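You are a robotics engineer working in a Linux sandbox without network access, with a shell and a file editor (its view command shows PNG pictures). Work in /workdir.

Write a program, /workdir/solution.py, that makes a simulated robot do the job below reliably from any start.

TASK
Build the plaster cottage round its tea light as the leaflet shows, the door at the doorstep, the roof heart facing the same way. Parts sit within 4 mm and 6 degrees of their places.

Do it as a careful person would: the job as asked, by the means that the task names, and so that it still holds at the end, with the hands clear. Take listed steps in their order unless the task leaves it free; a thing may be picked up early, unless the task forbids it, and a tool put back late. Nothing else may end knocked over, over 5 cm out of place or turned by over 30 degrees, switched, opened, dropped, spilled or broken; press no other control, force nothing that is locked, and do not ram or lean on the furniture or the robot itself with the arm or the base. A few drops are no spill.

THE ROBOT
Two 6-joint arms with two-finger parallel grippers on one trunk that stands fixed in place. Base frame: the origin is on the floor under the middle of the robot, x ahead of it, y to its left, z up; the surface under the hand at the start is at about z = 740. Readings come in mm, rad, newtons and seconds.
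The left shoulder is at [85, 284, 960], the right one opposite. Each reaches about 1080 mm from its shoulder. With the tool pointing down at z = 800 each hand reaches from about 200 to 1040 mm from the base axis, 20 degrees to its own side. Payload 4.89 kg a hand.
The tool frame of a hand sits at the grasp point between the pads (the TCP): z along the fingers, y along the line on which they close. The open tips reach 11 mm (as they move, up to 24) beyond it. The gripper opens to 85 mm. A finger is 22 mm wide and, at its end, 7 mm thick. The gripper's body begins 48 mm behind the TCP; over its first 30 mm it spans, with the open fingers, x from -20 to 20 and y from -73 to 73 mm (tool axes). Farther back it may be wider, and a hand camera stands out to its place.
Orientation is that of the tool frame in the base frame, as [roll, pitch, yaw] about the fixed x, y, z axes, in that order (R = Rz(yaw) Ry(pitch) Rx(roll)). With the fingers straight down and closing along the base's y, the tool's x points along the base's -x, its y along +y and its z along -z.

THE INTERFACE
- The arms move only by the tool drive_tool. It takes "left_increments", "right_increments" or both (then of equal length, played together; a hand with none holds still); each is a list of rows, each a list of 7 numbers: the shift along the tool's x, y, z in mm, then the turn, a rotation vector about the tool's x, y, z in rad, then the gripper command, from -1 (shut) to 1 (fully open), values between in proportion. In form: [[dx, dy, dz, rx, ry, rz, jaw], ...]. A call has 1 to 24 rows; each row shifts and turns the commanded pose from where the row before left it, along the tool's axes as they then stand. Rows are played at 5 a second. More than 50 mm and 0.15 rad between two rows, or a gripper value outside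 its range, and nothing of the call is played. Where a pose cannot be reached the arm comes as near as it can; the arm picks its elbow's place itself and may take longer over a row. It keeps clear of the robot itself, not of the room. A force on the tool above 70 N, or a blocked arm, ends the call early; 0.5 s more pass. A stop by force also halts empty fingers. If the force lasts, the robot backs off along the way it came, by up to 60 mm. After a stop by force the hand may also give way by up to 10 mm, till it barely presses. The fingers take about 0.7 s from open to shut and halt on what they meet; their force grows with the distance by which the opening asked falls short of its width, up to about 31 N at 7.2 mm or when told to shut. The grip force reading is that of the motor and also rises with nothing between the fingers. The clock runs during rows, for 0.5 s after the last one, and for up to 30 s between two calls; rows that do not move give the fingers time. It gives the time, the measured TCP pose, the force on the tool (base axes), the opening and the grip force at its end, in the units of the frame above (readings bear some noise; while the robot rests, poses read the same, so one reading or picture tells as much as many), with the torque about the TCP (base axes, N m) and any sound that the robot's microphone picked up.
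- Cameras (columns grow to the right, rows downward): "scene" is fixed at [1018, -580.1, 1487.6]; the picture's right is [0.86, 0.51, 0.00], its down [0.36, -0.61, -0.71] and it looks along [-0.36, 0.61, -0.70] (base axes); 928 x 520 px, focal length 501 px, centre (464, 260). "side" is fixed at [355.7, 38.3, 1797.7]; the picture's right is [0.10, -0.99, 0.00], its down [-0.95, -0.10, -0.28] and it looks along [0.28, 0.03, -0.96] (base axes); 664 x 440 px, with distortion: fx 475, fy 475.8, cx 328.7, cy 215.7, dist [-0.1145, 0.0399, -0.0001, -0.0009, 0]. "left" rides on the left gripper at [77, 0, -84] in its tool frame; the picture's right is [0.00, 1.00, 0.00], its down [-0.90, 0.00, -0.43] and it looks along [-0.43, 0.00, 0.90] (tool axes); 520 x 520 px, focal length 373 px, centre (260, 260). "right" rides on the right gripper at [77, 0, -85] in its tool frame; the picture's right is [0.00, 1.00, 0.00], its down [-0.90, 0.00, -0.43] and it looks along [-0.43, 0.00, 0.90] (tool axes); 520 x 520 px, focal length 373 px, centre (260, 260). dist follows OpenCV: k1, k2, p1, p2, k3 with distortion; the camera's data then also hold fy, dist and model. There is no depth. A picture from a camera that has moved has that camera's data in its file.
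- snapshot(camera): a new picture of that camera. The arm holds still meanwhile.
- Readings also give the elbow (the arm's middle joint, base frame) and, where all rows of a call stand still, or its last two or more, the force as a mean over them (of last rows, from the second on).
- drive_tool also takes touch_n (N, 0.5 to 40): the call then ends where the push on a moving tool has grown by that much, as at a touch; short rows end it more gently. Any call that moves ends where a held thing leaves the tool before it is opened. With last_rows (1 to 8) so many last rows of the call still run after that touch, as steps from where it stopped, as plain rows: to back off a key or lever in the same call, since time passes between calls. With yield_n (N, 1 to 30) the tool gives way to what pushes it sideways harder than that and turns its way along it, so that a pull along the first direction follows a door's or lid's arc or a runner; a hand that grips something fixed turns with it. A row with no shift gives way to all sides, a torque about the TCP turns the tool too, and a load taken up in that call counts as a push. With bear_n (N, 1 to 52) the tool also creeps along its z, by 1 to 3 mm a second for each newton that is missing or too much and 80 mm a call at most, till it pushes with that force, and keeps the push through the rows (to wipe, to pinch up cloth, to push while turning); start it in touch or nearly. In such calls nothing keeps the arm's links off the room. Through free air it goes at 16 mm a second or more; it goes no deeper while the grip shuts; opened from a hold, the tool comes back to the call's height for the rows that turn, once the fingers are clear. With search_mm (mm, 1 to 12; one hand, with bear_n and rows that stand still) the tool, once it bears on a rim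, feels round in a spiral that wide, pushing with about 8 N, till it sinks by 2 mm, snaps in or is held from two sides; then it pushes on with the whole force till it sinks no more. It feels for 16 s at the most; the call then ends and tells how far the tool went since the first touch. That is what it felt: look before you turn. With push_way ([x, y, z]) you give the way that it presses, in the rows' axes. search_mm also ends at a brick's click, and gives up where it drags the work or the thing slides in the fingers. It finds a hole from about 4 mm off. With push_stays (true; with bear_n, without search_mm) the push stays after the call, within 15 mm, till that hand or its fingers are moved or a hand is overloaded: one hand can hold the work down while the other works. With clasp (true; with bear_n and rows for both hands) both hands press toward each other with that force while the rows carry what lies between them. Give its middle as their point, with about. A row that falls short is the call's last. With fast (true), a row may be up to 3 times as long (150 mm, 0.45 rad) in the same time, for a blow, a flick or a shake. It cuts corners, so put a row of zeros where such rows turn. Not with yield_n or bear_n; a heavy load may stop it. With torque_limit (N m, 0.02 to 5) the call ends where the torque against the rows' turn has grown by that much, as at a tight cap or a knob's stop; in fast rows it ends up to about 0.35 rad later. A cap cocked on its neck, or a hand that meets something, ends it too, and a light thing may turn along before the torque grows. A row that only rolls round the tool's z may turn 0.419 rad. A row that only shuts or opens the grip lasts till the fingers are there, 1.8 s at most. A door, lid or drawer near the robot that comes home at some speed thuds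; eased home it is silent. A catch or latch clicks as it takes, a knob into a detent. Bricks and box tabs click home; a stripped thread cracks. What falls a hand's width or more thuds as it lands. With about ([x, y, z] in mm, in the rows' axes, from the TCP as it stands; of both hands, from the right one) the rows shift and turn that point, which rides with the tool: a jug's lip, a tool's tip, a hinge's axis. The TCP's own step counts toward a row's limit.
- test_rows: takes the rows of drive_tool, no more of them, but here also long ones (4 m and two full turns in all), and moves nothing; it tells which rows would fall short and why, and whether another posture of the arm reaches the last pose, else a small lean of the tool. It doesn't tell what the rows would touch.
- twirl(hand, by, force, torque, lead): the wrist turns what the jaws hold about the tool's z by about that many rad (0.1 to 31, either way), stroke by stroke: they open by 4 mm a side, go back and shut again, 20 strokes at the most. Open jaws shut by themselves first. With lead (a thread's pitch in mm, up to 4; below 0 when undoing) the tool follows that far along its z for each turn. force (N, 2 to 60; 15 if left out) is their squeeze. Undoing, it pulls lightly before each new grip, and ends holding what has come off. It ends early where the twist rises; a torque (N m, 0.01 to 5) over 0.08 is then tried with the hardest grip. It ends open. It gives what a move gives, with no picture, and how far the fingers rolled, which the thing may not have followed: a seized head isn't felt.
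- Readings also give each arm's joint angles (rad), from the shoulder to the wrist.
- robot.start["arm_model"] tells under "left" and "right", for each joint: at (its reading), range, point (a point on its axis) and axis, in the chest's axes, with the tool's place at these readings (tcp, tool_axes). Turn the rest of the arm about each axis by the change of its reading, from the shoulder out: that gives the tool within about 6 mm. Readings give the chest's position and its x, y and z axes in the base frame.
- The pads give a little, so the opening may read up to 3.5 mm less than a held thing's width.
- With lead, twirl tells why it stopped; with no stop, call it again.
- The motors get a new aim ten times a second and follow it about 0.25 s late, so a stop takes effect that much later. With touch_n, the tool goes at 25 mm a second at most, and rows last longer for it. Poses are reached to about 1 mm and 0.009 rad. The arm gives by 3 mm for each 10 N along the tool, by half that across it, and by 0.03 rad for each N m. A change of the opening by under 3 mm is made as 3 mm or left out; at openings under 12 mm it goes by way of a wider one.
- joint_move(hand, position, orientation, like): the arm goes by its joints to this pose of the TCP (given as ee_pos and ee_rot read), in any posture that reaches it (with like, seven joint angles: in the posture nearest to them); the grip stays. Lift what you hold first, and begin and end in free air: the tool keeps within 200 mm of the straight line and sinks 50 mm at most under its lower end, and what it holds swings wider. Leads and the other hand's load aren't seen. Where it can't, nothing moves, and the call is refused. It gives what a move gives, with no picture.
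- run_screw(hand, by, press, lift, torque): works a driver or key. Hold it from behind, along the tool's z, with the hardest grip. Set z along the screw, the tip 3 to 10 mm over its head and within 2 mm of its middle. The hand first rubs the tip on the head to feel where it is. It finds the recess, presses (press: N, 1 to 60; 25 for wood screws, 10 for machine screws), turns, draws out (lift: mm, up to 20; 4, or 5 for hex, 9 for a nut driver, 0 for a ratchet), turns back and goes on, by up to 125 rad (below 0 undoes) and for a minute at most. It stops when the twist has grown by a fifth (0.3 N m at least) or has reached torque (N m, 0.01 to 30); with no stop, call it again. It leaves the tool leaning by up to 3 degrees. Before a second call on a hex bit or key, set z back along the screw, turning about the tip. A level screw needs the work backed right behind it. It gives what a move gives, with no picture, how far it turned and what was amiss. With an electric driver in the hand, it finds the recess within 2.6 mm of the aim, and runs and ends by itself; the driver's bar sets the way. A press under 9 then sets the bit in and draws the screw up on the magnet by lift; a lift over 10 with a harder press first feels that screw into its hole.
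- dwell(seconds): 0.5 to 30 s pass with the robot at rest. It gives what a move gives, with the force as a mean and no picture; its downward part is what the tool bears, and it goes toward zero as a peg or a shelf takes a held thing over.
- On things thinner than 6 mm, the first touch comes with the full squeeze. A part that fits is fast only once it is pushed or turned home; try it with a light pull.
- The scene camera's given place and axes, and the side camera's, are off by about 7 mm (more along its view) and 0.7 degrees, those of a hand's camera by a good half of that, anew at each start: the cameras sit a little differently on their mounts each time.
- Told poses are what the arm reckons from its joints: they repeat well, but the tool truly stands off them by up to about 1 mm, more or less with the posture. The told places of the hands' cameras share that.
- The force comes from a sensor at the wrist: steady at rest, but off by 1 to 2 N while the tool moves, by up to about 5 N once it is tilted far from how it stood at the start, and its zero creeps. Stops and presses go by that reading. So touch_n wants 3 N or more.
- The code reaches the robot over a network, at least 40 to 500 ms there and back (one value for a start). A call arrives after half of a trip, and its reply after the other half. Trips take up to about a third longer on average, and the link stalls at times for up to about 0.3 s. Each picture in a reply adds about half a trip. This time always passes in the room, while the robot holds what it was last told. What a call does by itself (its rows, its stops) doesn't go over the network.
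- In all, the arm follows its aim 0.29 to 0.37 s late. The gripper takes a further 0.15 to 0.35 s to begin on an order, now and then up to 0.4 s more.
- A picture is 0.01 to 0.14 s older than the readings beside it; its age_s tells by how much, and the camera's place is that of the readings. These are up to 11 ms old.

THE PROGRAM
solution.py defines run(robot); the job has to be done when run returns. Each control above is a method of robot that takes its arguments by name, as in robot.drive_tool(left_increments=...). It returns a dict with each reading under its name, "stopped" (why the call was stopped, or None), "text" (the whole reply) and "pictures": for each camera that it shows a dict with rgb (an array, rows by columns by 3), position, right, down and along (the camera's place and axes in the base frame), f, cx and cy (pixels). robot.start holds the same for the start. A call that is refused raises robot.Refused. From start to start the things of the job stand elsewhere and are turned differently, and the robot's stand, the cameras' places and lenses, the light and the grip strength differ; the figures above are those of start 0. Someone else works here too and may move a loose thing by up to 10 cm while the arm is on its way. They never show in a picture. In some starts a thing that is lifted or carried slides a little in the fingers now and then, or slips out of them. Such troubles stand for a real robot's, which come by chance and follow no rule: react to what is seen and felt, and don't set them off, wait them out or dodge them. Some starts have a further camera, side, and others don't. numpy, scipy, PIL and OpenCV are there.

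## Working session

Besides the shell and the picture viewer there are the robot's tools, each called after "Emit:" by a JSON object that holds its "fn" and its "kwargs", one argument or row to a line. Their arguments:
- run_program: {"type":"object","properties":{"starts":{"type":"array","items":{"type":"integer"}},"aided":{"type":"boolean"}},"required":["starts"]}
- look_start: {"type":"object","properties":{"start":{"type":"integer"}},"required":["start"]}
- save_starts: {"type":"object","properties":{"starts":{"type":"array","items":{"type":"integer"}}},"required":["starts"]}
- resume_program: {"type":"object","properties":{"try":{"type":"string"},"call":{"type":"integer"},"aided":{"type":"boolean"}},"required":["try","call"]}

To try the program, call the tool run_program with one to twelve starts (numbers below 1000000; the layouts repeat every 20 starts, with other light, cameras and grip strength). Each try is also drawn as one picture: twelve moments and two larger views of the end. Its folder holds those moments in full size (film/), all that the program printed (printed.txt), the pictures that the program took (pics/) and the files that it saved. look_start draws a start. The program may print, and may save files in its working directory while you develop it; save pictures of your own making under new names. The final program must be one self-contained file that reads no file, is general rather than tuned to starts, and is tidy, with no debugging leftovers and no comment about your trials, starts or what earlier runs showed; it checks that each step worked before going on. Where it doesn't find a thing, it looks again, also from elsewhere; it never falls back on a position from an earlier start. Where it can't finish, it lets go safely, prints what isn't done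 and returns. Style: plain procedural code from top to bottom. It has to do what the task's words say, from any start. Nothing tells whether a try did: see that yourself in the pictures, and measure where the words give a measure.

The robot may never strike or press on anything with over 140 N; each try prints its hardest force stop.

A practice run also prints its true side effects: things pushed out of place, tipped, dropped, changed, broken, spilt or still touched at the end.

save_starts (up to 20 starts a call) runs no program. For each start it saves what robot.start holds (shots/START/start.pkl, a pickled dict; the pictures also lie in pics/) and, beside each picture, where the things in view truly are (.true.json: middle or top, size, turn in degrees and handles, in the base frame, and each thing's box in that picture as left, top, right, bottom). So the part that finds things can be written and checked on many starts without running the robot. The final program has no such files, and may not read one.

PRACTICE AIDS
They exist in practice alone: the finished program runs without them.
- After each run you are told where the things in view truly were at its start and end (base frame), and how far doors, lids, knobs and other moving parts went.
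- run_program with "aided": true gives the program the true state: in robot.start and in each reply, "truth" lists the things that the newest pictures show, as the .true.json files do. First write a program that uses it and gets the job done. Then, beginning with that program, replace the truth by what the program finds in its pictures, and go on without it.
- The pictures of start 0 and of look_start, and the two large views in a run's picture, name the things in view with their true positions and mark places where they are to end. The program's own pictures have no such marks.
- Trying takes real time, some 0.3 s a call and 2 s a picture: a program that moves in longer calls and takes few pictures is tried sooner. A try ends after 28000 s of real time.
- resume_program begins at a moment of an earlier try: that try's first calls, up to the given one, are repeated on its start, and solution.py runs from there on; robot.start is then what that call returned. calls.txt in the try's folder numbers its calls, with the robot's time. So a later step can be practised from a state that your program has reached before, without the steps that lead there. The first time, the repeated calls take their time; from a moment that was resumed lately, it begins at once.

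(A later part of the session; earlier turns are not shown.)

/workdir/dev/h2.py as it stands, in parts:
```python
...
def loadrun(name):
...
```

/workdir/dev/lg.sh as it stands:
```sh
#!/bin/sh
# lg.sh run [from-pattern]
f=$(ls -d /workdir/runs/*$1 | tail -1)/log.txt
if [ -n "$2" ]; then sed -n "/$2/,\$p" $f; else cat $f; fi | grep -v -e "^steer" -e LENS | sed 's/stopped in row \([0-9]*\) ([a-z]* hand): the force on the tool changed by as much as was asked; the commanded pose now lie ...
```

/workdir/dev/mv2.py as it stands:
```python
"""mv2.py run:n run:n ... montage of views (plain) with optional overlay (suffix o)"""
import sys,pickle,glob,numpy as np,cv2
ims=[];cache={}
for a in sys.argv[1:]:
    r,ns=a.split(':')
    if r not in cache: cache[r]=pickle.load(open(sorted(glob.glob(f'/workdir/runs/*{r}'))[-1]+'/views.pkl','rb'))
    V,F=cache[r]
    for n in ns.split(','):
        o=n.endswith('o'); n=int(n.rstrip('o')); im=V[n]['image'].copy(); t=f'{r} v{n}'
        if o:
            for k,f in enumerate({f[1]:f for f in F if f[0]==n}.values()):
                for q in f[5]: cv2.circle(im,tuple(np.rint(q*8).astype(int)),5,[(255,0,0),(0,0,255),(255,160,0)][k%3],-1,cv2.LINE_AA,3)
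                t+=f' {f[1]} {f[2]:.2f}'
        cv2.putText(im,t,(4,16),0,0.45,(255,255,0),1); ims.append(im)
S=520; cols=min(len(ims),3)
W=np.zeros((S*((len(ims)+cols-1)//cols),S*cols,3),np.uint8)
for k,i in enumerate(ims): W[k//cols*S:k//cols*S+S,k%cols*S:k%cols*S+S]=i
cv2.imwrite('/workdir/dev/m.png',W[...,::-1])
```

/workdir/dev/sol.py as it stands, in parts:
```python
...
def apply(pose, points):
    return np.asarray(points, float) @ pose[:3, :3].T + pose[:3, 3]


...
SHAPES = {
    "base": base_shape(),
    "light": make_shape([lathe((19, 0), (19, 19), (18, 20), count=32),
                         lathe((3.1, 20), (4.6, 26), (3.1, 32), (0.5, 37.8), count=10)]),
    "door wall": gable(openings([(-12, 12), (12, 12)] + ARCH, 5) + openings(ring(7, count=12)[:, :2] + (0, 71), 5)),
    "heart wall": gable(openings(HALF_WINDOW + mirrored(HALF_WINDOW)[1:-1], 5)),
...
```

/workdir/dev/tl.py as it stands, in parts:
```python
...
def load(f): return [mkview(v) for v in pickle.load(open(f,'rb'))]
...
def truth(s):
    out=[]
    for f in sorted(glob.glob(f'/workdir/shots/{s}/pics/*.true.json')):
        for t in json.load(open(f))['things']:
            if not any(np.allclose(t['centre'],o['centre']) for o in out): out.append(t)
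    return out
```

View /workdir/runs/022_start9/film.png

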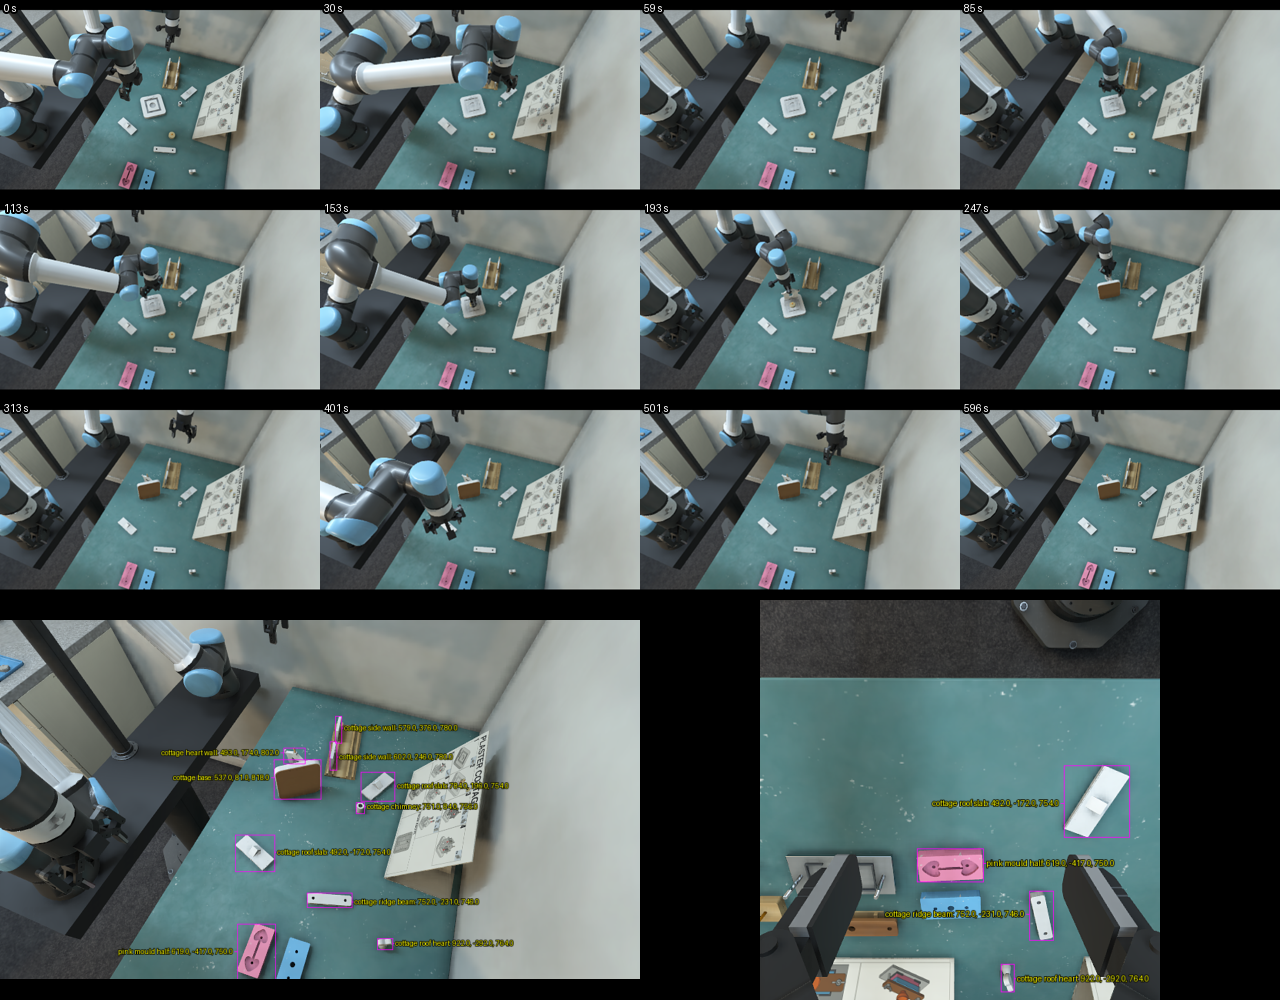

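```bash
cd /workdir && sed -n 94,114p runs/022_start9/calls.txt | cut -c1-260; python3 dev/mv2.py 022_start9:29o,30o,31o,32o,33o,34; ls runs/022_start9/ runs/022_start9/film; dev/lg.sh 022_start9 "=== door" | head -14
```

```text
94 222.6 s drive_tool
95 224.5 s drive_tool
96 224.6 s snapshot
97 227.5 s drive_tool
98 233.1 s drive_tool
99 234.3 s drive_tool
100 236.1 s drive_tool
101 238.0 s drive_tool
102 242.2 s drive_tool
103 242.3 s snapshot
104 244.4 s drive_tool
105 247.0 s drive_tool
106 248.8 s drive_tool
107 248.9 s snapshot
108 250.8 s drive_tool
109 252.6 s drive_tool
110 255.3 s drive_tool
111 257.5 s drive_tool
112 262.0 s drive_tool
113 265.0 s drive_tool
114 265.1 s snapshot
runs/022_start9/:
calls.txt
film
film.png
log.txt
pics
printed.txt
solution.py
state.pkl
views.pkl

runs/022_start9/film:
00_0s.png
01_30s.png
02_59s.png
03_85s.png
04_113s.png
05_153s.png
06_193s.png
07_247s.png
08_313s.png
09_401s.png
10_501s.png
11_596s.png
===== door wall 164.7
v25 c70 pick door wall left 0.97 [ 0.7 -0.13 0. 0. 0. -0.09] 1.09
gripped 10.0 15.5 [-0.5 0.2 -0.1] [-11.68 0. 85.62 0. -9. 0. ]
v26 c74 held 0.96 1.0 [-0.16 -0.27 -0.03 -0.03 -0. 0.09] 10.0
v27 c77 held 0.96 0.98 [-0.26 -0.27 -0.04 -0.02 -0. 0.08] 10.0
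cottage 0.97 [ 0.86 0.8 -0.06 0. 0. 0.02] 739.76
v28 c79 held 0.97 0.99 [-0.3 -0.27 -0.05 -0.02 -0. 0.06] 10.0
cottage 0.97 [ 0.02 0.16 -0.11 0. 0. 0.02] 739.65
stopped left touch 6 [552.1 43.2 838.1] [-0.8 -1.6 0.7]
lowered (0, 0) 0.18 [-0.8 -1.6 0.7] [ 0.18 -0.14 0.03] [ 0.93 -0.32 0.18 -0.11 -0.4 -0.15]
v29 c89 cottage 0.97 [ 0.24 -0.07 0.13 0. 0. -0.02] 739.78
inspect door wall 0.93 [ 0.25 0.04 -0. 0. 0. -0.13]
built [0.94, 0.91]
===== heart wall 211.1
```

View /workdir/dev/m.png

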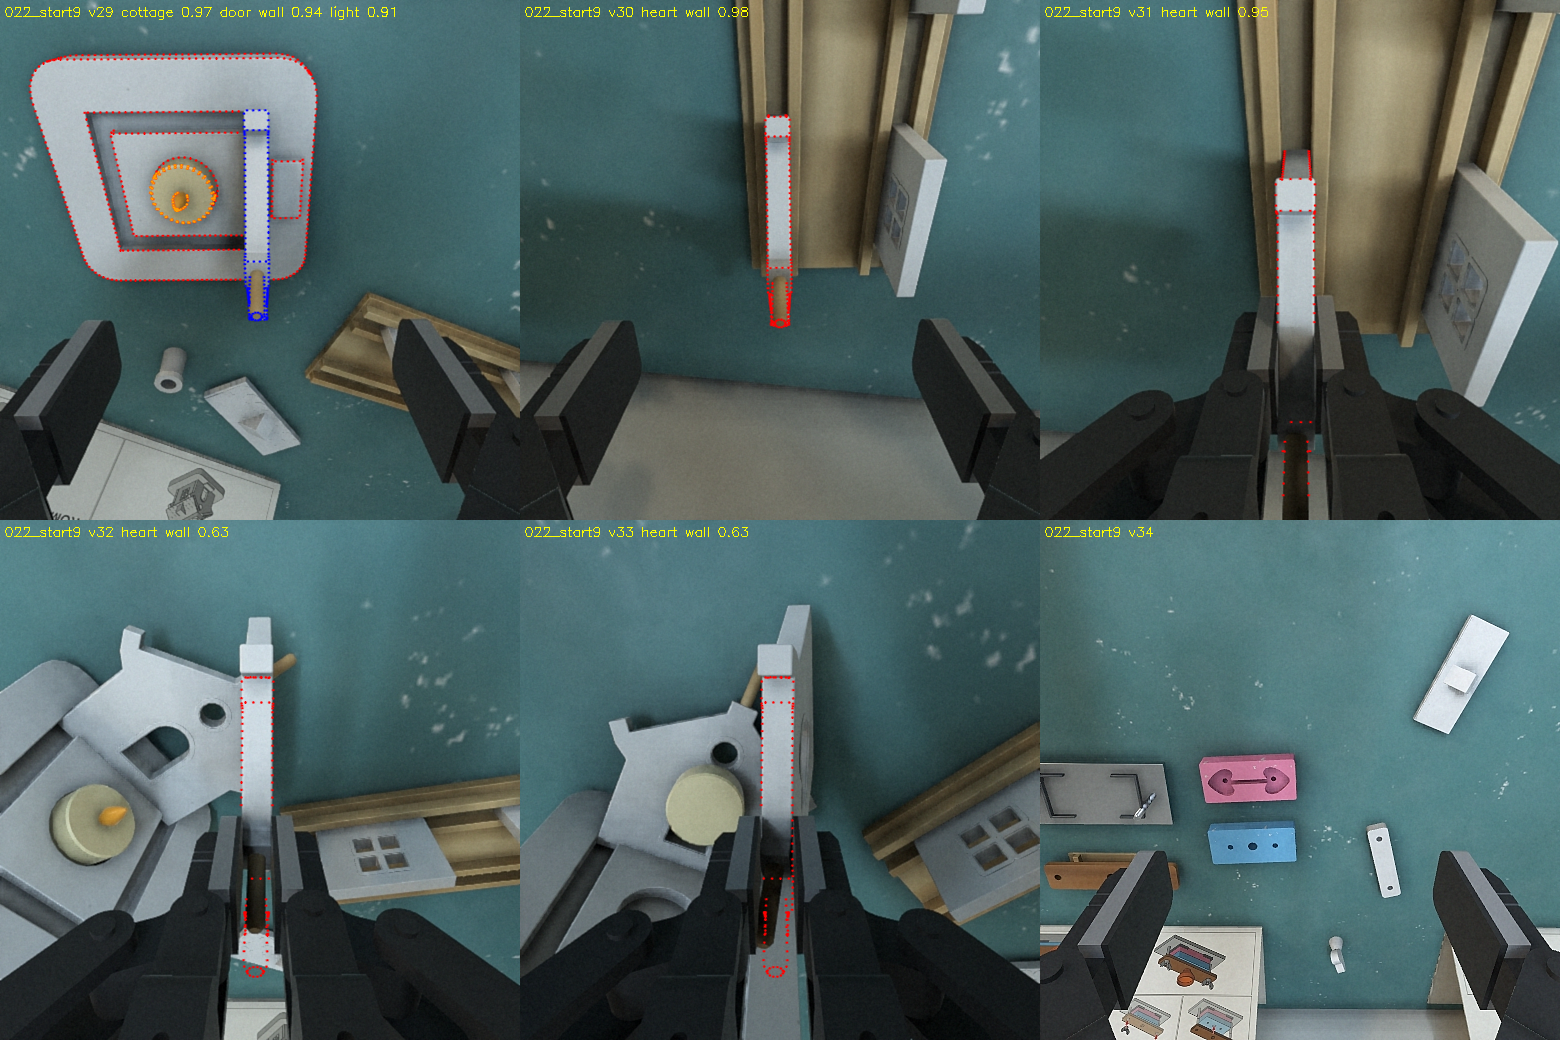

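```bash
cd /workdir && cat > dev/diag.py <<'EOF'
import numpy as np, cv2
def run(robot):
    r = robot.start
    print({k: r[k] for k in r if k.endswith(("ee_pos","ee_rot","force","torque","width","angles")) }, r.get("stopped"))
    ims=[]
    for c in ("left","right","scene","side"):
        try:
            p = robot.snapshot(camera=c)["pictures"][c]; im=np.asarray(p["rgb"])
            ims.append(cv2.resize(im,(im.shape[1]*520//im.shape[0],520)))
        except robot.Refused as e: pass
    cv2.imwrite("diag.png", np.hstack(ims)[...,::-1])
EOF
cp dev/diag.py solution.py
```

```text
(no output)
```

Emit:
{"fn": "resume_program", "kwargs": {
  "try": "022_start9",
  "call": 98,
  "aided": true
}}

```text
start 9: the program ran to its end; ended at 234 s after 4 calls; force stops 0; side effects: ct back is still touched; picture: runs/023_start9/film.png
truly, at the start (base frame, mm): cottage base middle [586.0, 12.0, 752.0], turned -146.0 degrees; battery tea light middle [765.0, -136.0, 759.0], turned 139.0 degrees; cottage heart wall middle [648.0, 388.0, 810.0], turned -80.0 degrees; cottage door wall middle [671.0, 258.0, 810.0], turned -80.0 degrees; cottage side wall middle [579.0, 376.0, 780.0], turned -80.0 degrees; cottage side wall middle [602.0, 246.0, 780.0], turned -80.0 degrees; cottage roof slab middle [784.0, 196.0, 754.0], turned 153.0 degrees; cottage roof slab middle [492.0, -172.0, 754.0], turned 68.0 degrees; cottage ridge beam middle [752.0, -231.0, 746.0], turned 106.0 degrees; cottage chimney middle [751.0, 84.0, 756.0], turned 52.0 degrees; cottage roof heart middle [922.0, -292.0, 764.0], turned -157.0 degrees; wall rack middle [625.0, 317.0, 749.0], turned -80.0 degrees; pink mould half middle [619.0, -417.0, 750.0], turned -87.0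 degrees
truly, at the end (base frame, mm): cottage base middle [586.0, 12.0, 752.0], turned -146.0 degrees; battery tea light middle [586.0, 12.0, 771.0], turned 158.0 degrees; cottage heart wall middle [610.0, -27.0, 829.0], turned -145.0 degrees; cottage door wall middle [560.0, 49.0, 814.0], turned 34.0 degrees; cottage side wall middle [579.0, 376.0, 780.0], turned -80.0 degrees; cottage side wall middle [602.0, 246.0, 780.0], turned -80.0 degrees; cottage roof slab middle [784.0, 196.0, 754.0], turned 153.0 degrees; cottage roof slab middle [492.0, -172.0, 754.0], turned 68.0 degrees; cottage ridge beam middle [752.0, -231.0, 746.0], turned 106.0 degrees; cottage chimney middle [751.0, 84.0, 756.0], turned 52.0 degrees; cottage roof heart middle [922.0, -292.0, 764.0], turned -157.0 degrees; wall rack middle [625.0, 317.0, 749.0], turned -80.0 degrees; cottage leaflet middle [982.0, 93.0, 873.0], turned -91.0 degrees; pink mould half middle [619.0, -417.0, 750.0], turned -87.0 degrees; blue mould half middle [719.0, -417.0, 749.0], turned -87.0 degrees
{'left_ee_pos': [603.6, -31.6, 879.4], 'left_ee_rot': [3.141, 0.164, -2.534], 'left_force': [-0.5, -0.6, -0.7], 'left_torque': [0.07, -0.07, 0.02], 'left_gripper_width': 10.0, 'left_finger_force': 26.2, 'left_joint angles': [0.555, 0.614, 0.0, 1.48, 2.159, 1.721, 1.157], 'right_ee_pos': [361.4, -400.8, 1100.1], 'right_ee_rot': [3.136, -0.004, -3.138], 'right_force': [-0.3, 0.3, 0.2], 'right_torque': [-0.01, -0.05, -0.01], 'right_gripper_width': 85.3, 'right_finger_force': 0.1, 'right_joint angles': [-0.4, -0.545, 0.0, 2.066, 1.517, 1.567, -0.403]} None
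```

View /workdir/runs/023_start9/diag.png

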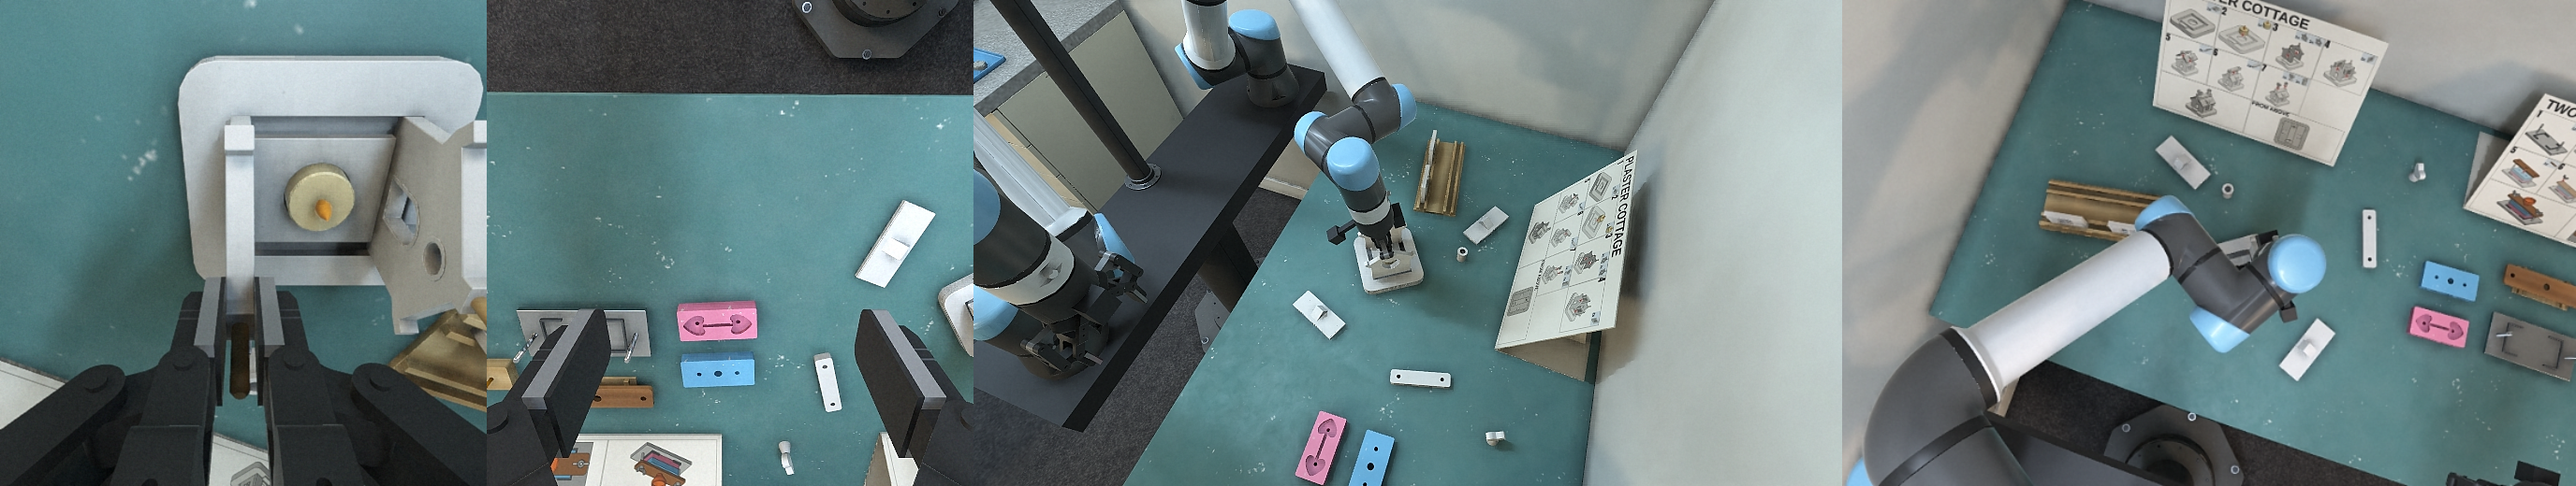

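```bash
cd /workdir && dev/lg.sh 022_start5 "=== heart" | grep -v "^cottage" | head -50 | cut -c1-170; cat dev/h2.py; ls runs/023_start9/pics
```

```text
===== heart wall 226.4
v30 c89 pick heart wall left 0.99 [0.04 0.07 0. 0. 0. 0.14] 1.18
gripped 10.0 21.0 [-0.4 0.8 0.3] [-11.68 0. 85.62 0. -9. 0. ]
v31 c93 held 0.95 0.96 [ 0.12 0.07 0.02 0.16 0. -0.21] 10.0
v32 c97 held 0.91 0.91 [ 0.16 0.14 0.02 0.23 0. -0.24] 10.0
v33 c99 held 0.89 0.95 SLID [-2.31 0.27 0.29 0.31 1.52 -0.24] 10.0
stopped left touch 11 [764.6 110.1 843.3] [0.5 0.3 1.4]
lowered (0, 0) 6.46 [0.5 0.3 1.4] [0. 0.02 0.07] [ 0.29 0.06 6.46 -0.17 -0.37 0.28]
v34 c107 held 0.86 0.9 SLID [-2.35 0.37 0.3 0.37 1.55 -0.21] 10.0
stopped left touch 4 [764. 109.3 841.4] [ 0. -0.1 -0.3]
stopped left touch 8 [764.4 110.3 839.7] [ 0.3 -0.2 0.7]
lowered (0, 0) 2.9 [ 0.3 -0.2 0.7] [ 0.03 -0.05 0.04] [-1.03 0.47 2.9 0.22 0.06 -0.14]
v35 c115 cottage 0.93 [-0.12 -0.01 0. 0. 0. 0.13] 740.17
inspect heart wall 0.86 [-0.27 -0.57 0. 0. 0. -0.38]
built [0.95, 0.86, 0.87]
===== first side wall 284.6
v36 c117 pick side wall left 0.99 [-0.07 -0.33 0. 0. 0. -0.13] 0.46
gripped 10.0 19.6 [-0.3 -0.5 0. ] [ -0. 0. 66.75 -0. -0. -180. ]
v37 c121 held 0.95 0.96 [ 0.15 -0.06 0. 0.04 -0. 0.12] 10.0
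v38 c124 held 0.78 0.82 [ 0.25 -0.08 0. 0.06 0. 0.2 ] 10.0
v39 c126 held 0.83 0.88 [ 0.28 -0.03 0. 0.1 -0. 0.25] 10.0
lowered (0, 0) -4.68 [-0.7 0.4 -0.6] [-0.05 -0.08 0.04] [-0.03 -0.18 60.32 -0.51 0.06 -0.01]
v40 c131 cottage 0.84 [-0.12 0.02 -0.39 0. 0. -0.06] 740.09
stopped left touch 6 [719.1 57.4 818.9] [-0.6 0.7 1.1]
lowered (0, 0) 0.11 [-0.6 0.7 1.1] [-0.12 -0.09 0.04] [-0.14 0.46 0.11 0.19 0.06 0.05]
v41 c137 cottage 0.74 [ 0.14 -0.06 0.27 0. 0. 0.07] 740.36
inspect first side wall 0.98 [ 0. -0.47 0. 0. 0. -0.26]
built [0.86, 0.24, 0.98, 0.89]
!! inspect failed
v42 c141 v43 c143 v44 c145 v45 c147 v46 c149 v47 c151 v48 c154 v49 c156 v50 c158 v51 c160 v52 c162 v53 c164 cottage 0.86 [-0.21 0.17 0.15 0. 0. 0.01] 740.52
stock [('base', 719.0, 98.0, 0.47), ('leaflet', 1035.0, -573.0, 0.88), ('leaflet', 1022.0, 141.0, 0.83), ('rack', 669.0, 327.0, 0.93), ('side wall', 626.0, 388.0, 0.98), 
missing []
built [0.91, 0.66, 0.96, 0.96]
built [0.91, 0.66, 0.96, 0.96]
===== second side wall 401.7
v54 c166 pick side wall left 1.0 [-0.4 0.43 0. 0. 0. 0.36] 0.46
gripped 10.0 19.9 [0.5 1. 0.3] [-0. 0. 66.75 0. -0. 0. ]
v55 c170 held 0.96 0.96 [-0.09 0.05 0. -0.03 -0. 0.01] 10.0
v56 c173 held 0.73 0.95 SLID [ 0.04 -0.07 -3.27 -0.08 0.4 0.15] 10.0
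v57 c175 held 0.99 0.99 SLID [-0.02 -0.09 -3.19 -0.11 0.39 0.16] 10.0
stopped left touch 11 [718.2 138.4 893.5] [-0.2 0.7 -0.6]
lowered (0, 0) 6.53 [-0.2 0.7 -0.6] [0.05 0. 0.07] [ 0.59 1.05 71.53 0.1 -0.64 0.16]
v58 c183 held 1.0 1.0 SLID [-0.03 -0.09 -3.07 -0.09 0.32 0.15] 10.0
lowered (0, 0) -4.02 [-1. 0.3 -0.5] [-0.05 -0.15 0.02] [-0.33 -0.08 60.98 -0.58 -0.08 0.05]
v59 c190 cottage 0.89 [ 0.22 0.15 -0.13 0. 0. -0.14] 739.92
stopped left touch 5 [718.4 137.2 822.6] [-1.1 0.3 0.5]
lowered (0, 0) 0.61 [-1.1 0.3 0.5] [-0.07 -0.13 0.02] [-0.15 -0.02 0.61 0.12 0.14 -0.28]
v60 c201 cottage 0.76 [-0.27 0.05 0.11 0. 0. 0.11] 740.04
inspect second side wall 1.0 [-0.1 0.51 0. 0. 0. -0.61]
built [0.88, 0.36, 0.89, 0.87, 1.0]
from tl import *
def loadrun(name):
    d=sorted(glob.glob(f'/workdir/runs/*{name}'))[-1]
    V,F=pickle.load(open(d+'/views.pkl','rb'))
    seqs=[]; last=None
    for v in V:
        v['image']=v['image'].astype(np.float32)
        if v['held']:
            if last is None: seqs.append([])
            seqs[-1].append(v)
        last=v['held'] or None
    return V,F,seqs
def others_of(v,kind):
    o=[]; skip=False
    held=v['tool']@v['held'][v['hand']][1]
    loose=[i for i,(k,p,s) in enumerate(v['things']) if k==kind and not s]
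    return [(SHAPES[k],p) for i,(k,p,s) in enumerate(v['things']) if i not in loose]
if __name__=='__main__':
  for name in sys.argv[2:]:
    V,F,seqs=loadrun(name)
    for seq in seqs:
        h=seq[0]['hand']; kind,first=seq[0]['held'][h]; MOUNT[h]=seq[0]['mount']; shape=SHAPES[kind]
        if sys.argv[1]!='all' and sys.argv[1] not in kind: continue
        print(name,kind,h)
        for v in seq:
            o=others_of(v,kind); T=v['tool']; fr=T@shift(z=12)
            a,sa=fit(shape,T@first,(0.7,0.6,0,0.2,0,0.3),[v],o,fr)
            b,sb=fit(shape,a,(3,0,3,0,4,0),[v],o,fr)
            print('  ',v['n'],f'{sa:.2f}',untwist(inverse(T@first)@a),f'{sb-sa:+.2f}',untwist(inverse(T@first)@b)[[0,2,4]])
127_left.json
127_left.png
128_right.json
128_right.png
129_scene.json
129_scene.png
130_side.json
130_side.png
```

```bash
cd /workdir && python3 dev/mv2.py 022_start5:32o,33o,34o,35o,41,60; python3 - <<'EOF'
import pickle,numpy as np
V,F=pickle.load(open('/workdir/runs/022_start5/views.pkl','rb'))
for n in (31,32,33,34,35,38,41,60):
    print(n,V[n]['tool'][:3,3].round(1),[(t['name'],t.get('centre'),t.get('yaw',t.get('turn')),t.get('size')) for t in V[n]['truth'] if 'heart wall' in t['name']])
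print(V[35]['truth'][0])
EOF
```

```text
31 [696.6 385.1 833.2] [('cottage heart wall', [695.0, 397.0, 810.0], -83.0, [118.0, 10.0, 125.0])]
32 [765.3 110.1 867.5] [('cottage heart wall', [765.0, 98.0, 844.0], 91.0, [118.0, 10.0, 125.0])]
33 [764.5 110.3 849.3] [('cottage heart wall', [764.0, 98.0, 826.0], 90.0, [118.0, 10.0, 125.0])]
34 [764.5 110.1 849. ] [('cottage heart wall', [764.0, 98.0, 826.0], 91.0, [118.0, 10.0, 125.0])]
35 [764.3 109.1 910.1] [('cottage heart wall', [764.0, 97.0, 818.0], 90.0, [118.0, 10.0, 125.0])]
38 [718.   58.  914.6] [('cottage heart wall', [764.0, 97.0, 818.0], 90.0, [118.0, 10.0, 125.0])]
41 [718.8  57.3 889.3] [('cottage heart wall', [764.0, 97.0, 818.0], 90.0, [118.0, 10.0, 125.0])]
60 [718.4 137.  892.5] [('cottage heart wall', [764.0, 97.0, 818.0], 90.0, [118.0, 10.0, 125.0])]
{'name': 'cottage base', 'centre': [719.0, 97.0, 752.0], 'size': [144.0, 156.0, 25.0], 'yaw': -90.0, 'tilt': 0, 'foot_top_z': [740.0, 765.0]}
```

View /workdir/dev/m.png

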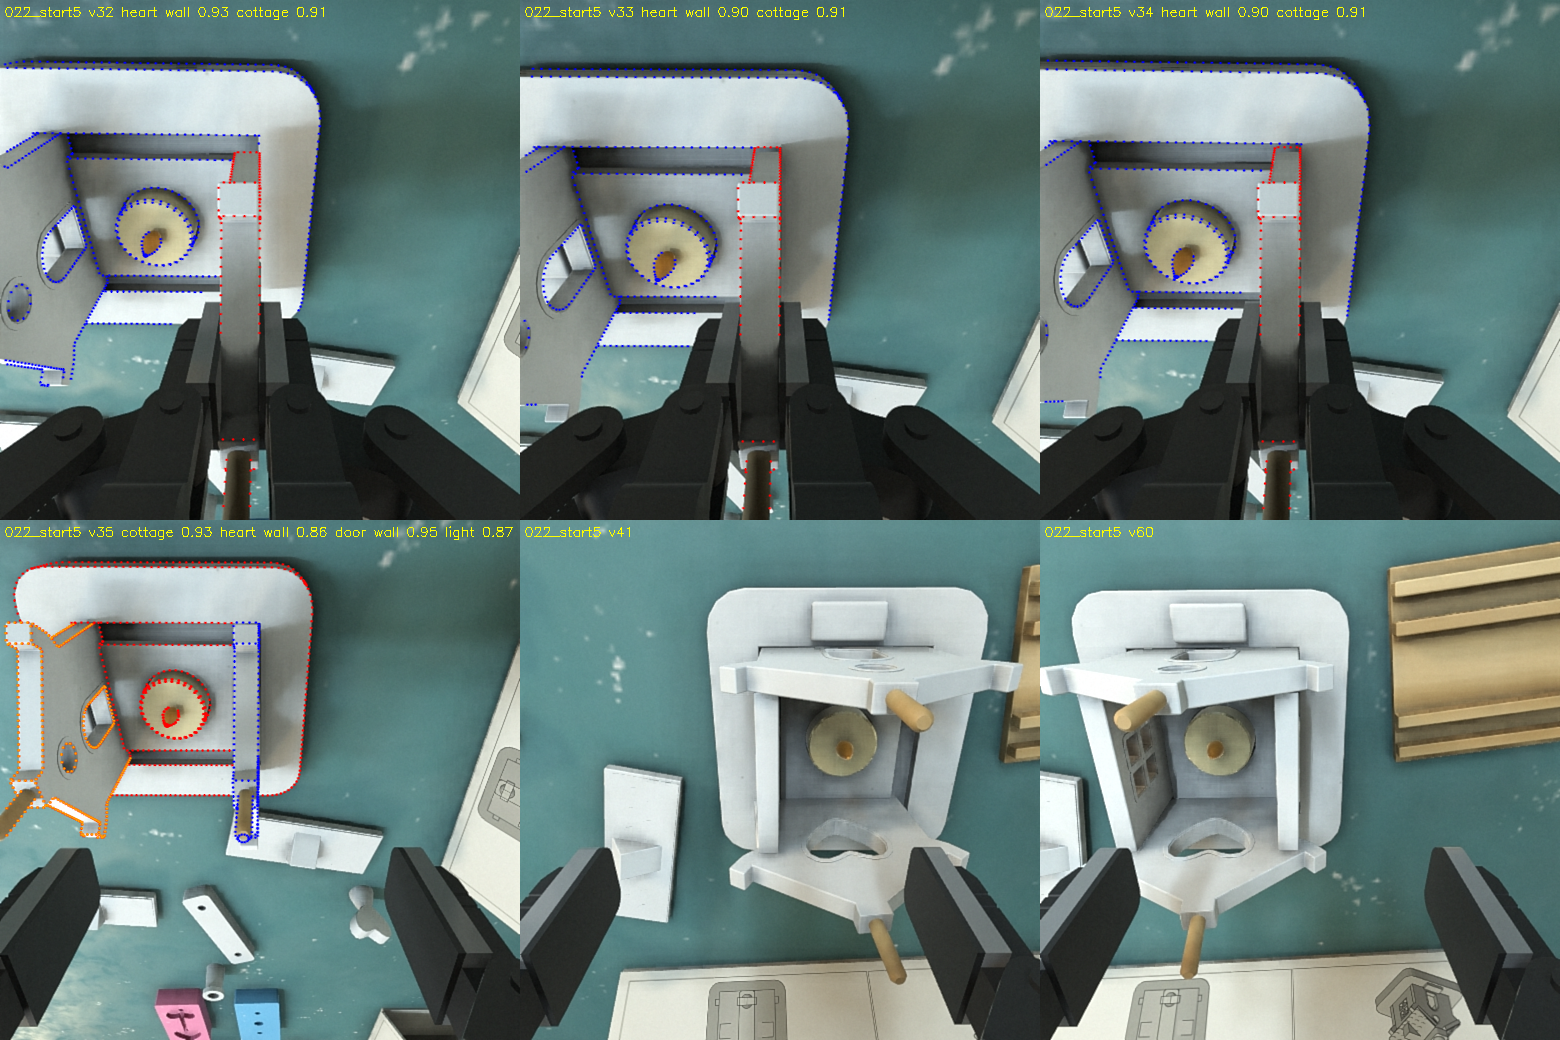

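```bash
cd /workdir/dev && ls -d ../runs/* | sed 's/.*runs.//; s/_start.*//' | sort | uniq -c | tr '\n' ' '; cat > h4.py <<'EOF'
"""list hold sequences with true displacement of the held part in the tool frame"""
from tl import *
from h2 import loadrun
import os
NAMES={'light':'tea light','door wall':'door wall','heart wall':'heart wall','side wall':'side wall','slab':'roof slab','beam':'ridge beam','heart':'roof heart','chimney':'chimney'}
def true_mid(v,kind,guess):
    c=[t for t in v['truth'] or [] if t['name'].endswith(NAMES[kind])]
    if not c: return None,None
    t=min(c,key=lambda t:np.linalg.norm(np.subtract(t['centre'],guess))); return np.array(t['centre']),t['tilt']
def sequences(runs):
    for d in sorted(sum([glob.glob(f'/workdir/runs/{r}_start*') for r in runs],[])):
        if not os.path.exists(d+'/views.pkl'): continue
        V,F,seqs=loadrun(os.path.basename(d))
        for seq in seqs: yield os.path.basename(d),seq
if __name__=='__main__':
  keep=[]
  for name,seq in sequences(sys.argv[1:]):
    h=seq[0]['hand']; kind,first=seq[0]['held'][h]; out=[]; big=False
    for v in seq:
        if v['hand']!=h: continue
        g=apply(v['tool']@first,SHAPES[kind]['middle']); m,tilt=true_mid(v,kind,g)
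        if m is None: continue
        d=v['tool'][:3,:3].T@(m-g); v['true']=m; v['tilt']=tilt
        out.append(f"v{v['n']}({d[0]:.0f},{d[2]:.0f},t{tilt})"); big|=np.hypot(d[0],d[2])>2.2
    if big: print(name,kind,' '.join(out[:7]))
    for v in seq: v['image']=v['image'].astype(np.uint8); v.pop('truth')
    keep.append((name,big,seq[:6]))
  pickle.dump(keep,open('holds.pkl','wb')); print(len(keep))
EOF
OMP_NUM_THREADS=1 python3 h4.py 018 019 020 021 022 2>&1 | cut -c1-200
```

```text
      1 002       1 003       1 004       1 005      10 006      10 007       1 008       1 009       1 010       1 011       1 012       6 013       1 014       1 015       4 016       2 017       2 018       1 019      12 020       8 021       6 022       1 023 020_start0 side wall v42(2,0,t0) v43(2,-0,t0) v44(2,-0,t0) v45(2,-0,t0)
020_start1 slab v56(-4,-1,t0) v57(-3,-0,t34) v58(-3,0,t34)
020_start1 heart v71(-3,-0,t0) v72(-4,-0,t0) v73(-4,0,t1) v74(-4,0,t1) v75(-3,-0,t1) v76(-3,-0,t1) v77(-3,0,t1)
020_start10 slab v56(-2,1,t0) v57(-2,0,t35) v58(-1,1,t35)
020_start11 light v21(-1,0,t0) v22(-1,2,t0) v23(-1,3,t0)
020_start11 door wall v26(3,-0,t0) v27(1,-0,t1) v28(1,-0,t0)
020_start11 heart wall v31(2,-0,t1) v32(1,0,t0) v33(2,-0,t0)
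020_start11 slab v50(2,1,t0) v51(2,1,t34) v52(2,0,t35)
020_start11 slab v55(3,-1,t0) v56(1,0,t35) v57(1,-0,t35)
020_start12 heart wall v39(-2,0,t0) v40(0,0,t0) v41(1,0,t0) v42(1,0,t0)
020_start12 slab v57(-3,-1,t0) v58(-3,1,t34) v59(-3,-0,t34)
020_start12 slab v62(-3,-1,t0) v63(1,-0,t35) v64(0,0,t35)
020_start13 side wall v36(-1,0,t0) v37(0,5,t0) v38(0,5,t0) v39(-1,5,t0)
020_start5 door wall v26(-0,0,t0) v27(1,5,t3) v28(1,5,t1) v29(1,5,t0)
020_start5 heart wall v32(3,-0,t1) v33(35,18,t76) v34(37,18,t77)
020_start8 light v21(2,0,t0) v22(2,-1,t1) v23(2,-1,t1)
020_start9 light v21(2,-0,t0) v22(3,-0,t0) v23(3,-0,t1) v24(3,-0,t0) v25(3,-0,t0) v26(2,-0,t0)
020_start9 heart wall v34(2,-0,t1) v35(3,-1,t0) v36(2,-0,t0)
020_start9 side wall v59(19,0,t0) v60(19,1,t0) v61(18,2,t3)
020_start9 side wall v75(-14,0,t0) v76(-16,2,t1) v77(-14,2,t1) v78(-14,1,t2) v79(-14,2,t9)
021_start18 side wall v45(1,-0,t0) v46(1,18,t0) v47(0,18,t1) v48(1,17,t4) v49(3,17,t0) v50(3,17,t1) v51(3,17,t1)
021_start18 side wall v83(0,0,t1) v84(1,7,t0) v85(1,6,t0) v86(0,7,t1)
021_start18 beam v99(-0,-1,t0) v100(0,3,t1) v101(0,4,t0)
021_start19 side wall v36(0,-0,t1) v37(0,6,t0) v38(0,6,t0) v39(0,7,t0)
022_start18 heart wall v32(1,0,t0) v33(1,0,t0) v34(1,0,t0) v35(2,2,t3) v36(1,3,t3) v37(1,2,t3)
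022_start4 slab v62(-0,0,t0) v63(0,4,t30) v64(0,5,t34)
022_start5 side wall v55(1,0,t0) v56(-0,4,t0) v57(0,3,t0) v58(0,3,t1) v59(-0,4,t1)
022_start7 side wall v36(0,-0,t1) v37(-0,4,t0) v38(-1,4,t0) v39(0,4,t1)
022_start9 heart wall v31(0,0,t0) v32(14,31,t8) v33(16,26,t18)
232
```

```bash
cd /workdir && dev/lg.sh 022_start18 "=== door" | head -42 | cut -c1-170; python3 dev/mv2.py 022_start18:26o,27o,28o,32o,33o,34o
```

```text
===== door wall 192.5
v25 c71 pick door wall left 0.99 [-0.43 0.21 0. 0. 0. -0.18] 1.1
gripped 9.9 17.5 [0.4 0. 0.4] [ 11.68 0. 85.62 -14.12 0. -179.45]
v26 c77 held 0.96 0.98 [ 0.23 0.13 -0.04 -0.06 0. 0.01] 9.9
v27 c80 held 0.81 0.9 SLID [-13.8 0.07 8.02 -0.09 11.6 0.03] 9.9
cottage 0.93 [ 0.16 -0.31 0.02 0. 0. -0.12] 740.1
v28 c82 held 0.94 0.93 SLID [-9.11 0.12 4.65 -0.1 7.54 -0.03] 9.9
cottage 0.93 [-0.15 0.28 0.1 0. 0. 0.1 ] 740.2
stopped left touch 8 [646.5 61. 843. ] [0.4 0.2 0.3]
lowered (0, 0) 8.26 [0.4 0.2 0.3] [-0.01 0. 0.02] [-0.22 0.46 8.26 -0.07 -0.25 -0.12]
v29 c93 held 0.86 0.96 SLID [-0.36 -0.02 0.63 -0.14 0.85 -0.07] 9.9
cottage 0.93 [-0.17 0.01 -0.07 0. 0. -0. ] 740.14
stopped left touch 6 [648.3 62.3 837.3] [ 0.9 -0.2 1. ]
lowered (0, 0) 0.64 [ 0.9 -0.2 1. ] [-0.03 0.06 -0.01] [-0.73 -0.65 0.64 0.51 0.57 0.15]
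v30 c102 cottage 0.93 [-0.16 -0.25 -0.12 0. 0. -0.07] 740.01
inspect door wall 0.92 [-0.25 0.16 0. 0. 0. 0.3 ]
built [0.93, 0.95]
===== heart wall 254.1
v31 c104 pick heart wall left 0.99 [-0.09 0.13 0. 0. 0. -0.1 ] 1.13
gripped 9.9 18.7 [0.5 0.1 0.5] [ 11.68 0. 85.62 -14.12 0. -179.45]
v32 c108 held 0.97 1.0 [-0.28 0.06 0.04 -0.01 0. -0.02] 9.9
v33 c111 held 0.87 0.88 [-0.31 0.04 0.05 -0.03 -0. 0.01] 9.9
cottage 0.93 [ 0.21 -0.19 0.73 0. 0. 0.01] 740.75
v34 c113 held 0.96 0.96 [-0.3 0. 0.05 -0.05 -0. 0.01] 9.9
cottage 0.92 [ 0. 0.08 -0.12 0. 0. 0.07] 740.63
stopped left touch 9 [556.9 59.7 846.1] [ 0.9 -0.5 0.5]
lowered (0, 0) 7.67 [ 0.9 -0.5 0.5] [-0.03 0.07 -0.02] [-0.53 -0.24 7.67 -0.25 -0.29 -0.06]
v35 c119 held 0.94 0.96 [-0.3 -0.05 0.05 -0.07 -0. 0.01] 9.9
cottage 0.92 [ 0.23 0.19 0.12 0. 0. -0.03] 740.75
stopped left touch 11 [557.4 60.4 846.1] [ 1. -0.5 0.7]
lowered (0, 0) 7.62 [ 1. -0.5 0.7] [-0.04 0.09 -0.04] [-0.69 -0.54 7.62 0.02 0.11 -0.07]
v36 c123 held 0.9 0.93 [-0.4 -0.07 0.06 -0.09 0. 0. ] 9.9
cottage 0.91 [-0.08 0.12 -0.04 0. 0. 0.14] 740.71
stopped left touch 9 [556.2 61. 846.1] [ 0.6 -0.4 0.8]
lowered (0, 0.9) 7.68 [ 0.6 -0.4 0.8] [-0.04 -0.01 -0.02] [ 0.03 0.39 7.68 -0. 0.11 0.29]
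v37 c128 held 0.91 0.98 SLID [ 3.69 -0.1 -1.9 -0.23 -3.4 -0.06] 9.9
cottage 0.92 [ 0.14 -0.24 0.11 0. 0. -0.17] 740.82
stopped left touch 7 [558.1 61.3 839.8] [ 0.6 -0.1 0.3]
lowered (0, -0.9) -0.15 [ 0.6 -0.1 0.3] [-0.03 0.08 0.02] [-0.8 -1.04 -0.15 -0.03 -0.08 -0.03]
v38 c135 cottage 0.96 [-0.25 -0.14 -0.12 0. 0. 0.05] 740.69
inspect heart wall 0.96 [-0.37 -0.4 0. 0. 0. -0.1 ]
built [0.96, 0.96, 0.95]
```

View /workdir/dev/m.png

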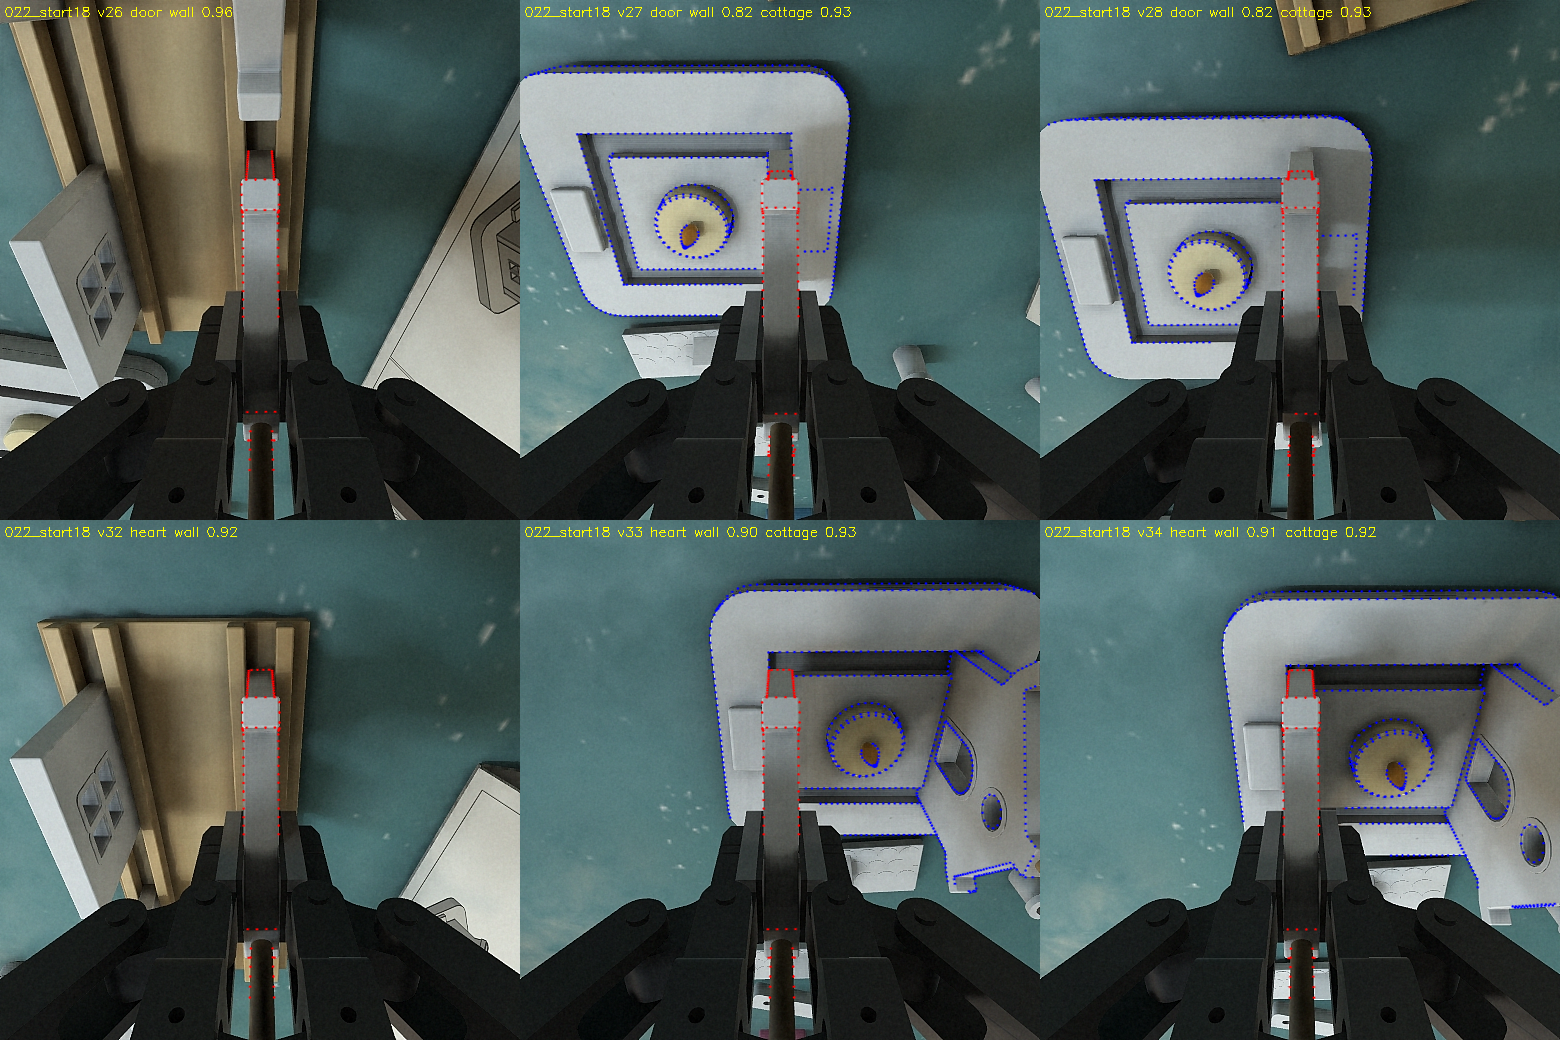

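```bash
cd /workdir/dev && cat > ev.py <<'EOF'
"""ev.py run.. : the believed base pose against the truth of the first views (aided runs) or the saved truth"""
from tl import *
import os
for r in sys.argv[1:]:
  out=[]
  for d in sorted(glob.glob(f'/workdir/runs/{r}_start*'),key=lambda d:int(d.split('start')[-1])):
    if not os.path.exists(d+'/state.pkl'): continue
    s=int(d.split('start')[-1]); th=pickle.load(open(d+'/state.pkl','rb'))[0]
    b=next(t for t in th if t['kind']=='base')['pose']; t=next(t for t in truth(s%20) if t['name']=='cottage base')
    out.append(f"{s}:{(np.degrees(np.arctan2(b[1,0],b[0,0]))-t['yaw']+90)%360-90:.0f}")
  print(r,' '.join(out))
EOF
python3 ev.py 020 021 022; sed -n '/^def take_stock/,$p' src_021/5_survey.py; grep -h -e calibrate -e "^cottage" ../runs/022_start7/log.txt | head -7; grep -h -e "^stock" ../runs/022_start*/log.txt | cut -c1-50
```

```text
020 0:1 1:1 2:0 3:-0 4:0 5:-0 8:0 9:0 10:1 11:0 12:0 13:-0
021 6:0 8:-0 14:-0 15:-0 16:0 17:-0 18:-0 19:0
022 4:0 5:-0 6:-0 7:180 9:0 18:180
def take_stock(views):
    """Finds everything anew; tells whether the cottage was seen."""
    full, wanted = carve(views), [step["kind"] for step in STEPS]
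    THINGS[:] = cottage()
    for thing in THINGS[1:]:
        wanted.remove(thing["kind"])
    elsewhere = footprint_matches("base", np.eye(4), full[0], 3)
    if not any(measure_cottage(views, start=start) for start in [None] + elsewhere):
        return False
    find_on_table(["leaflet"] * 2, full[0], views, 0.4)
    find_on_table(["rack"], full[0], views, 0.35)
    missing = find_in_rack([kind for kind in wanted if kind in WALLS], views)
    missing = find_on_table(missing + [kind for kind in wanted if kind not in WALLS] + ["mould"] * 2, full[0], views)
    map_clutter(full)
    note("stock", [(t["kind"], *np.round(t["pose"][:2, 3]).tolist(), round(float(t["support"]), 2)) for t in THINGS if not t.get("step")]); note("missing", missing)  #DEV
    return True
calibrate left 4 [-5.11  1.98 -4.68 -0.27 -0.22 -0.17  0.33 -4.9  -0.03] 0.2
calibrate left 8 [-6.12  3.03 -4.92 -0.16 -0.11 -0.24 -0.11 -0.32  0.12] 0.21
calibrate right 3 [-0.68  1.31 -6.61 -0.3  -0.18  0.34  0.74 -1.6  -0.18] 0.21
calibrate right 7 [-0.69  3.07 -6.34 -0.13 -0.18  0.19 -0.64  0.77  0.13] 0.28
cottage 0.92 [-0.02  0.53  0.35  0.    0.    0.06] 740.35
cottage 0.99 [ 0.52 -0.77 -0.66  0.    0.   -0.12] 739.69
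cottage 0.97 [-0.34 -0.1   0.09  0.    0.    0.06] 739.78
stock [('base', 602.0, 51.0, 0.57), ('leaflet', 90
stock [('base', 602.0, 51.0, 0.57), ('leaflet', 90
stock [('base', 663.0, 59.0, 0.54), ('leaflet', 98
stock [('base', 663.0, 59.0, 0.54), ('leaflet', 95
stock [('base', 719.0, 98.0, 0.47), ('leaflet', 10
stock [('base', 719.0, 98.0, 0.47), ('leaflet', 10
stock [('base', 719.0, 98.0, 0.47), ('leaflet', 10
stock [('base', 719.0, 98.0, 0.47), ('leaflet', 10
stock [('base', 719.0, 98.0, 0.47), ('leaflet', 10
stock [('base', 719.0, 98.0, 0.47), ('leaflet', 10
stock [('base', 719.0, 98.0, 0.47), ('leaflet', 10
stock [('base', 769.0, 147.0, 0.52), ('leaflet', 1
stock [('base', 542.0, 93.0, 0.46), ('leaflet', 92
stock [('base', 542.0, 92.0, 0.46), ('leaflet', 92
stock [('base', 587.0, 13.0, 0.76), ('leaflet', 98
```

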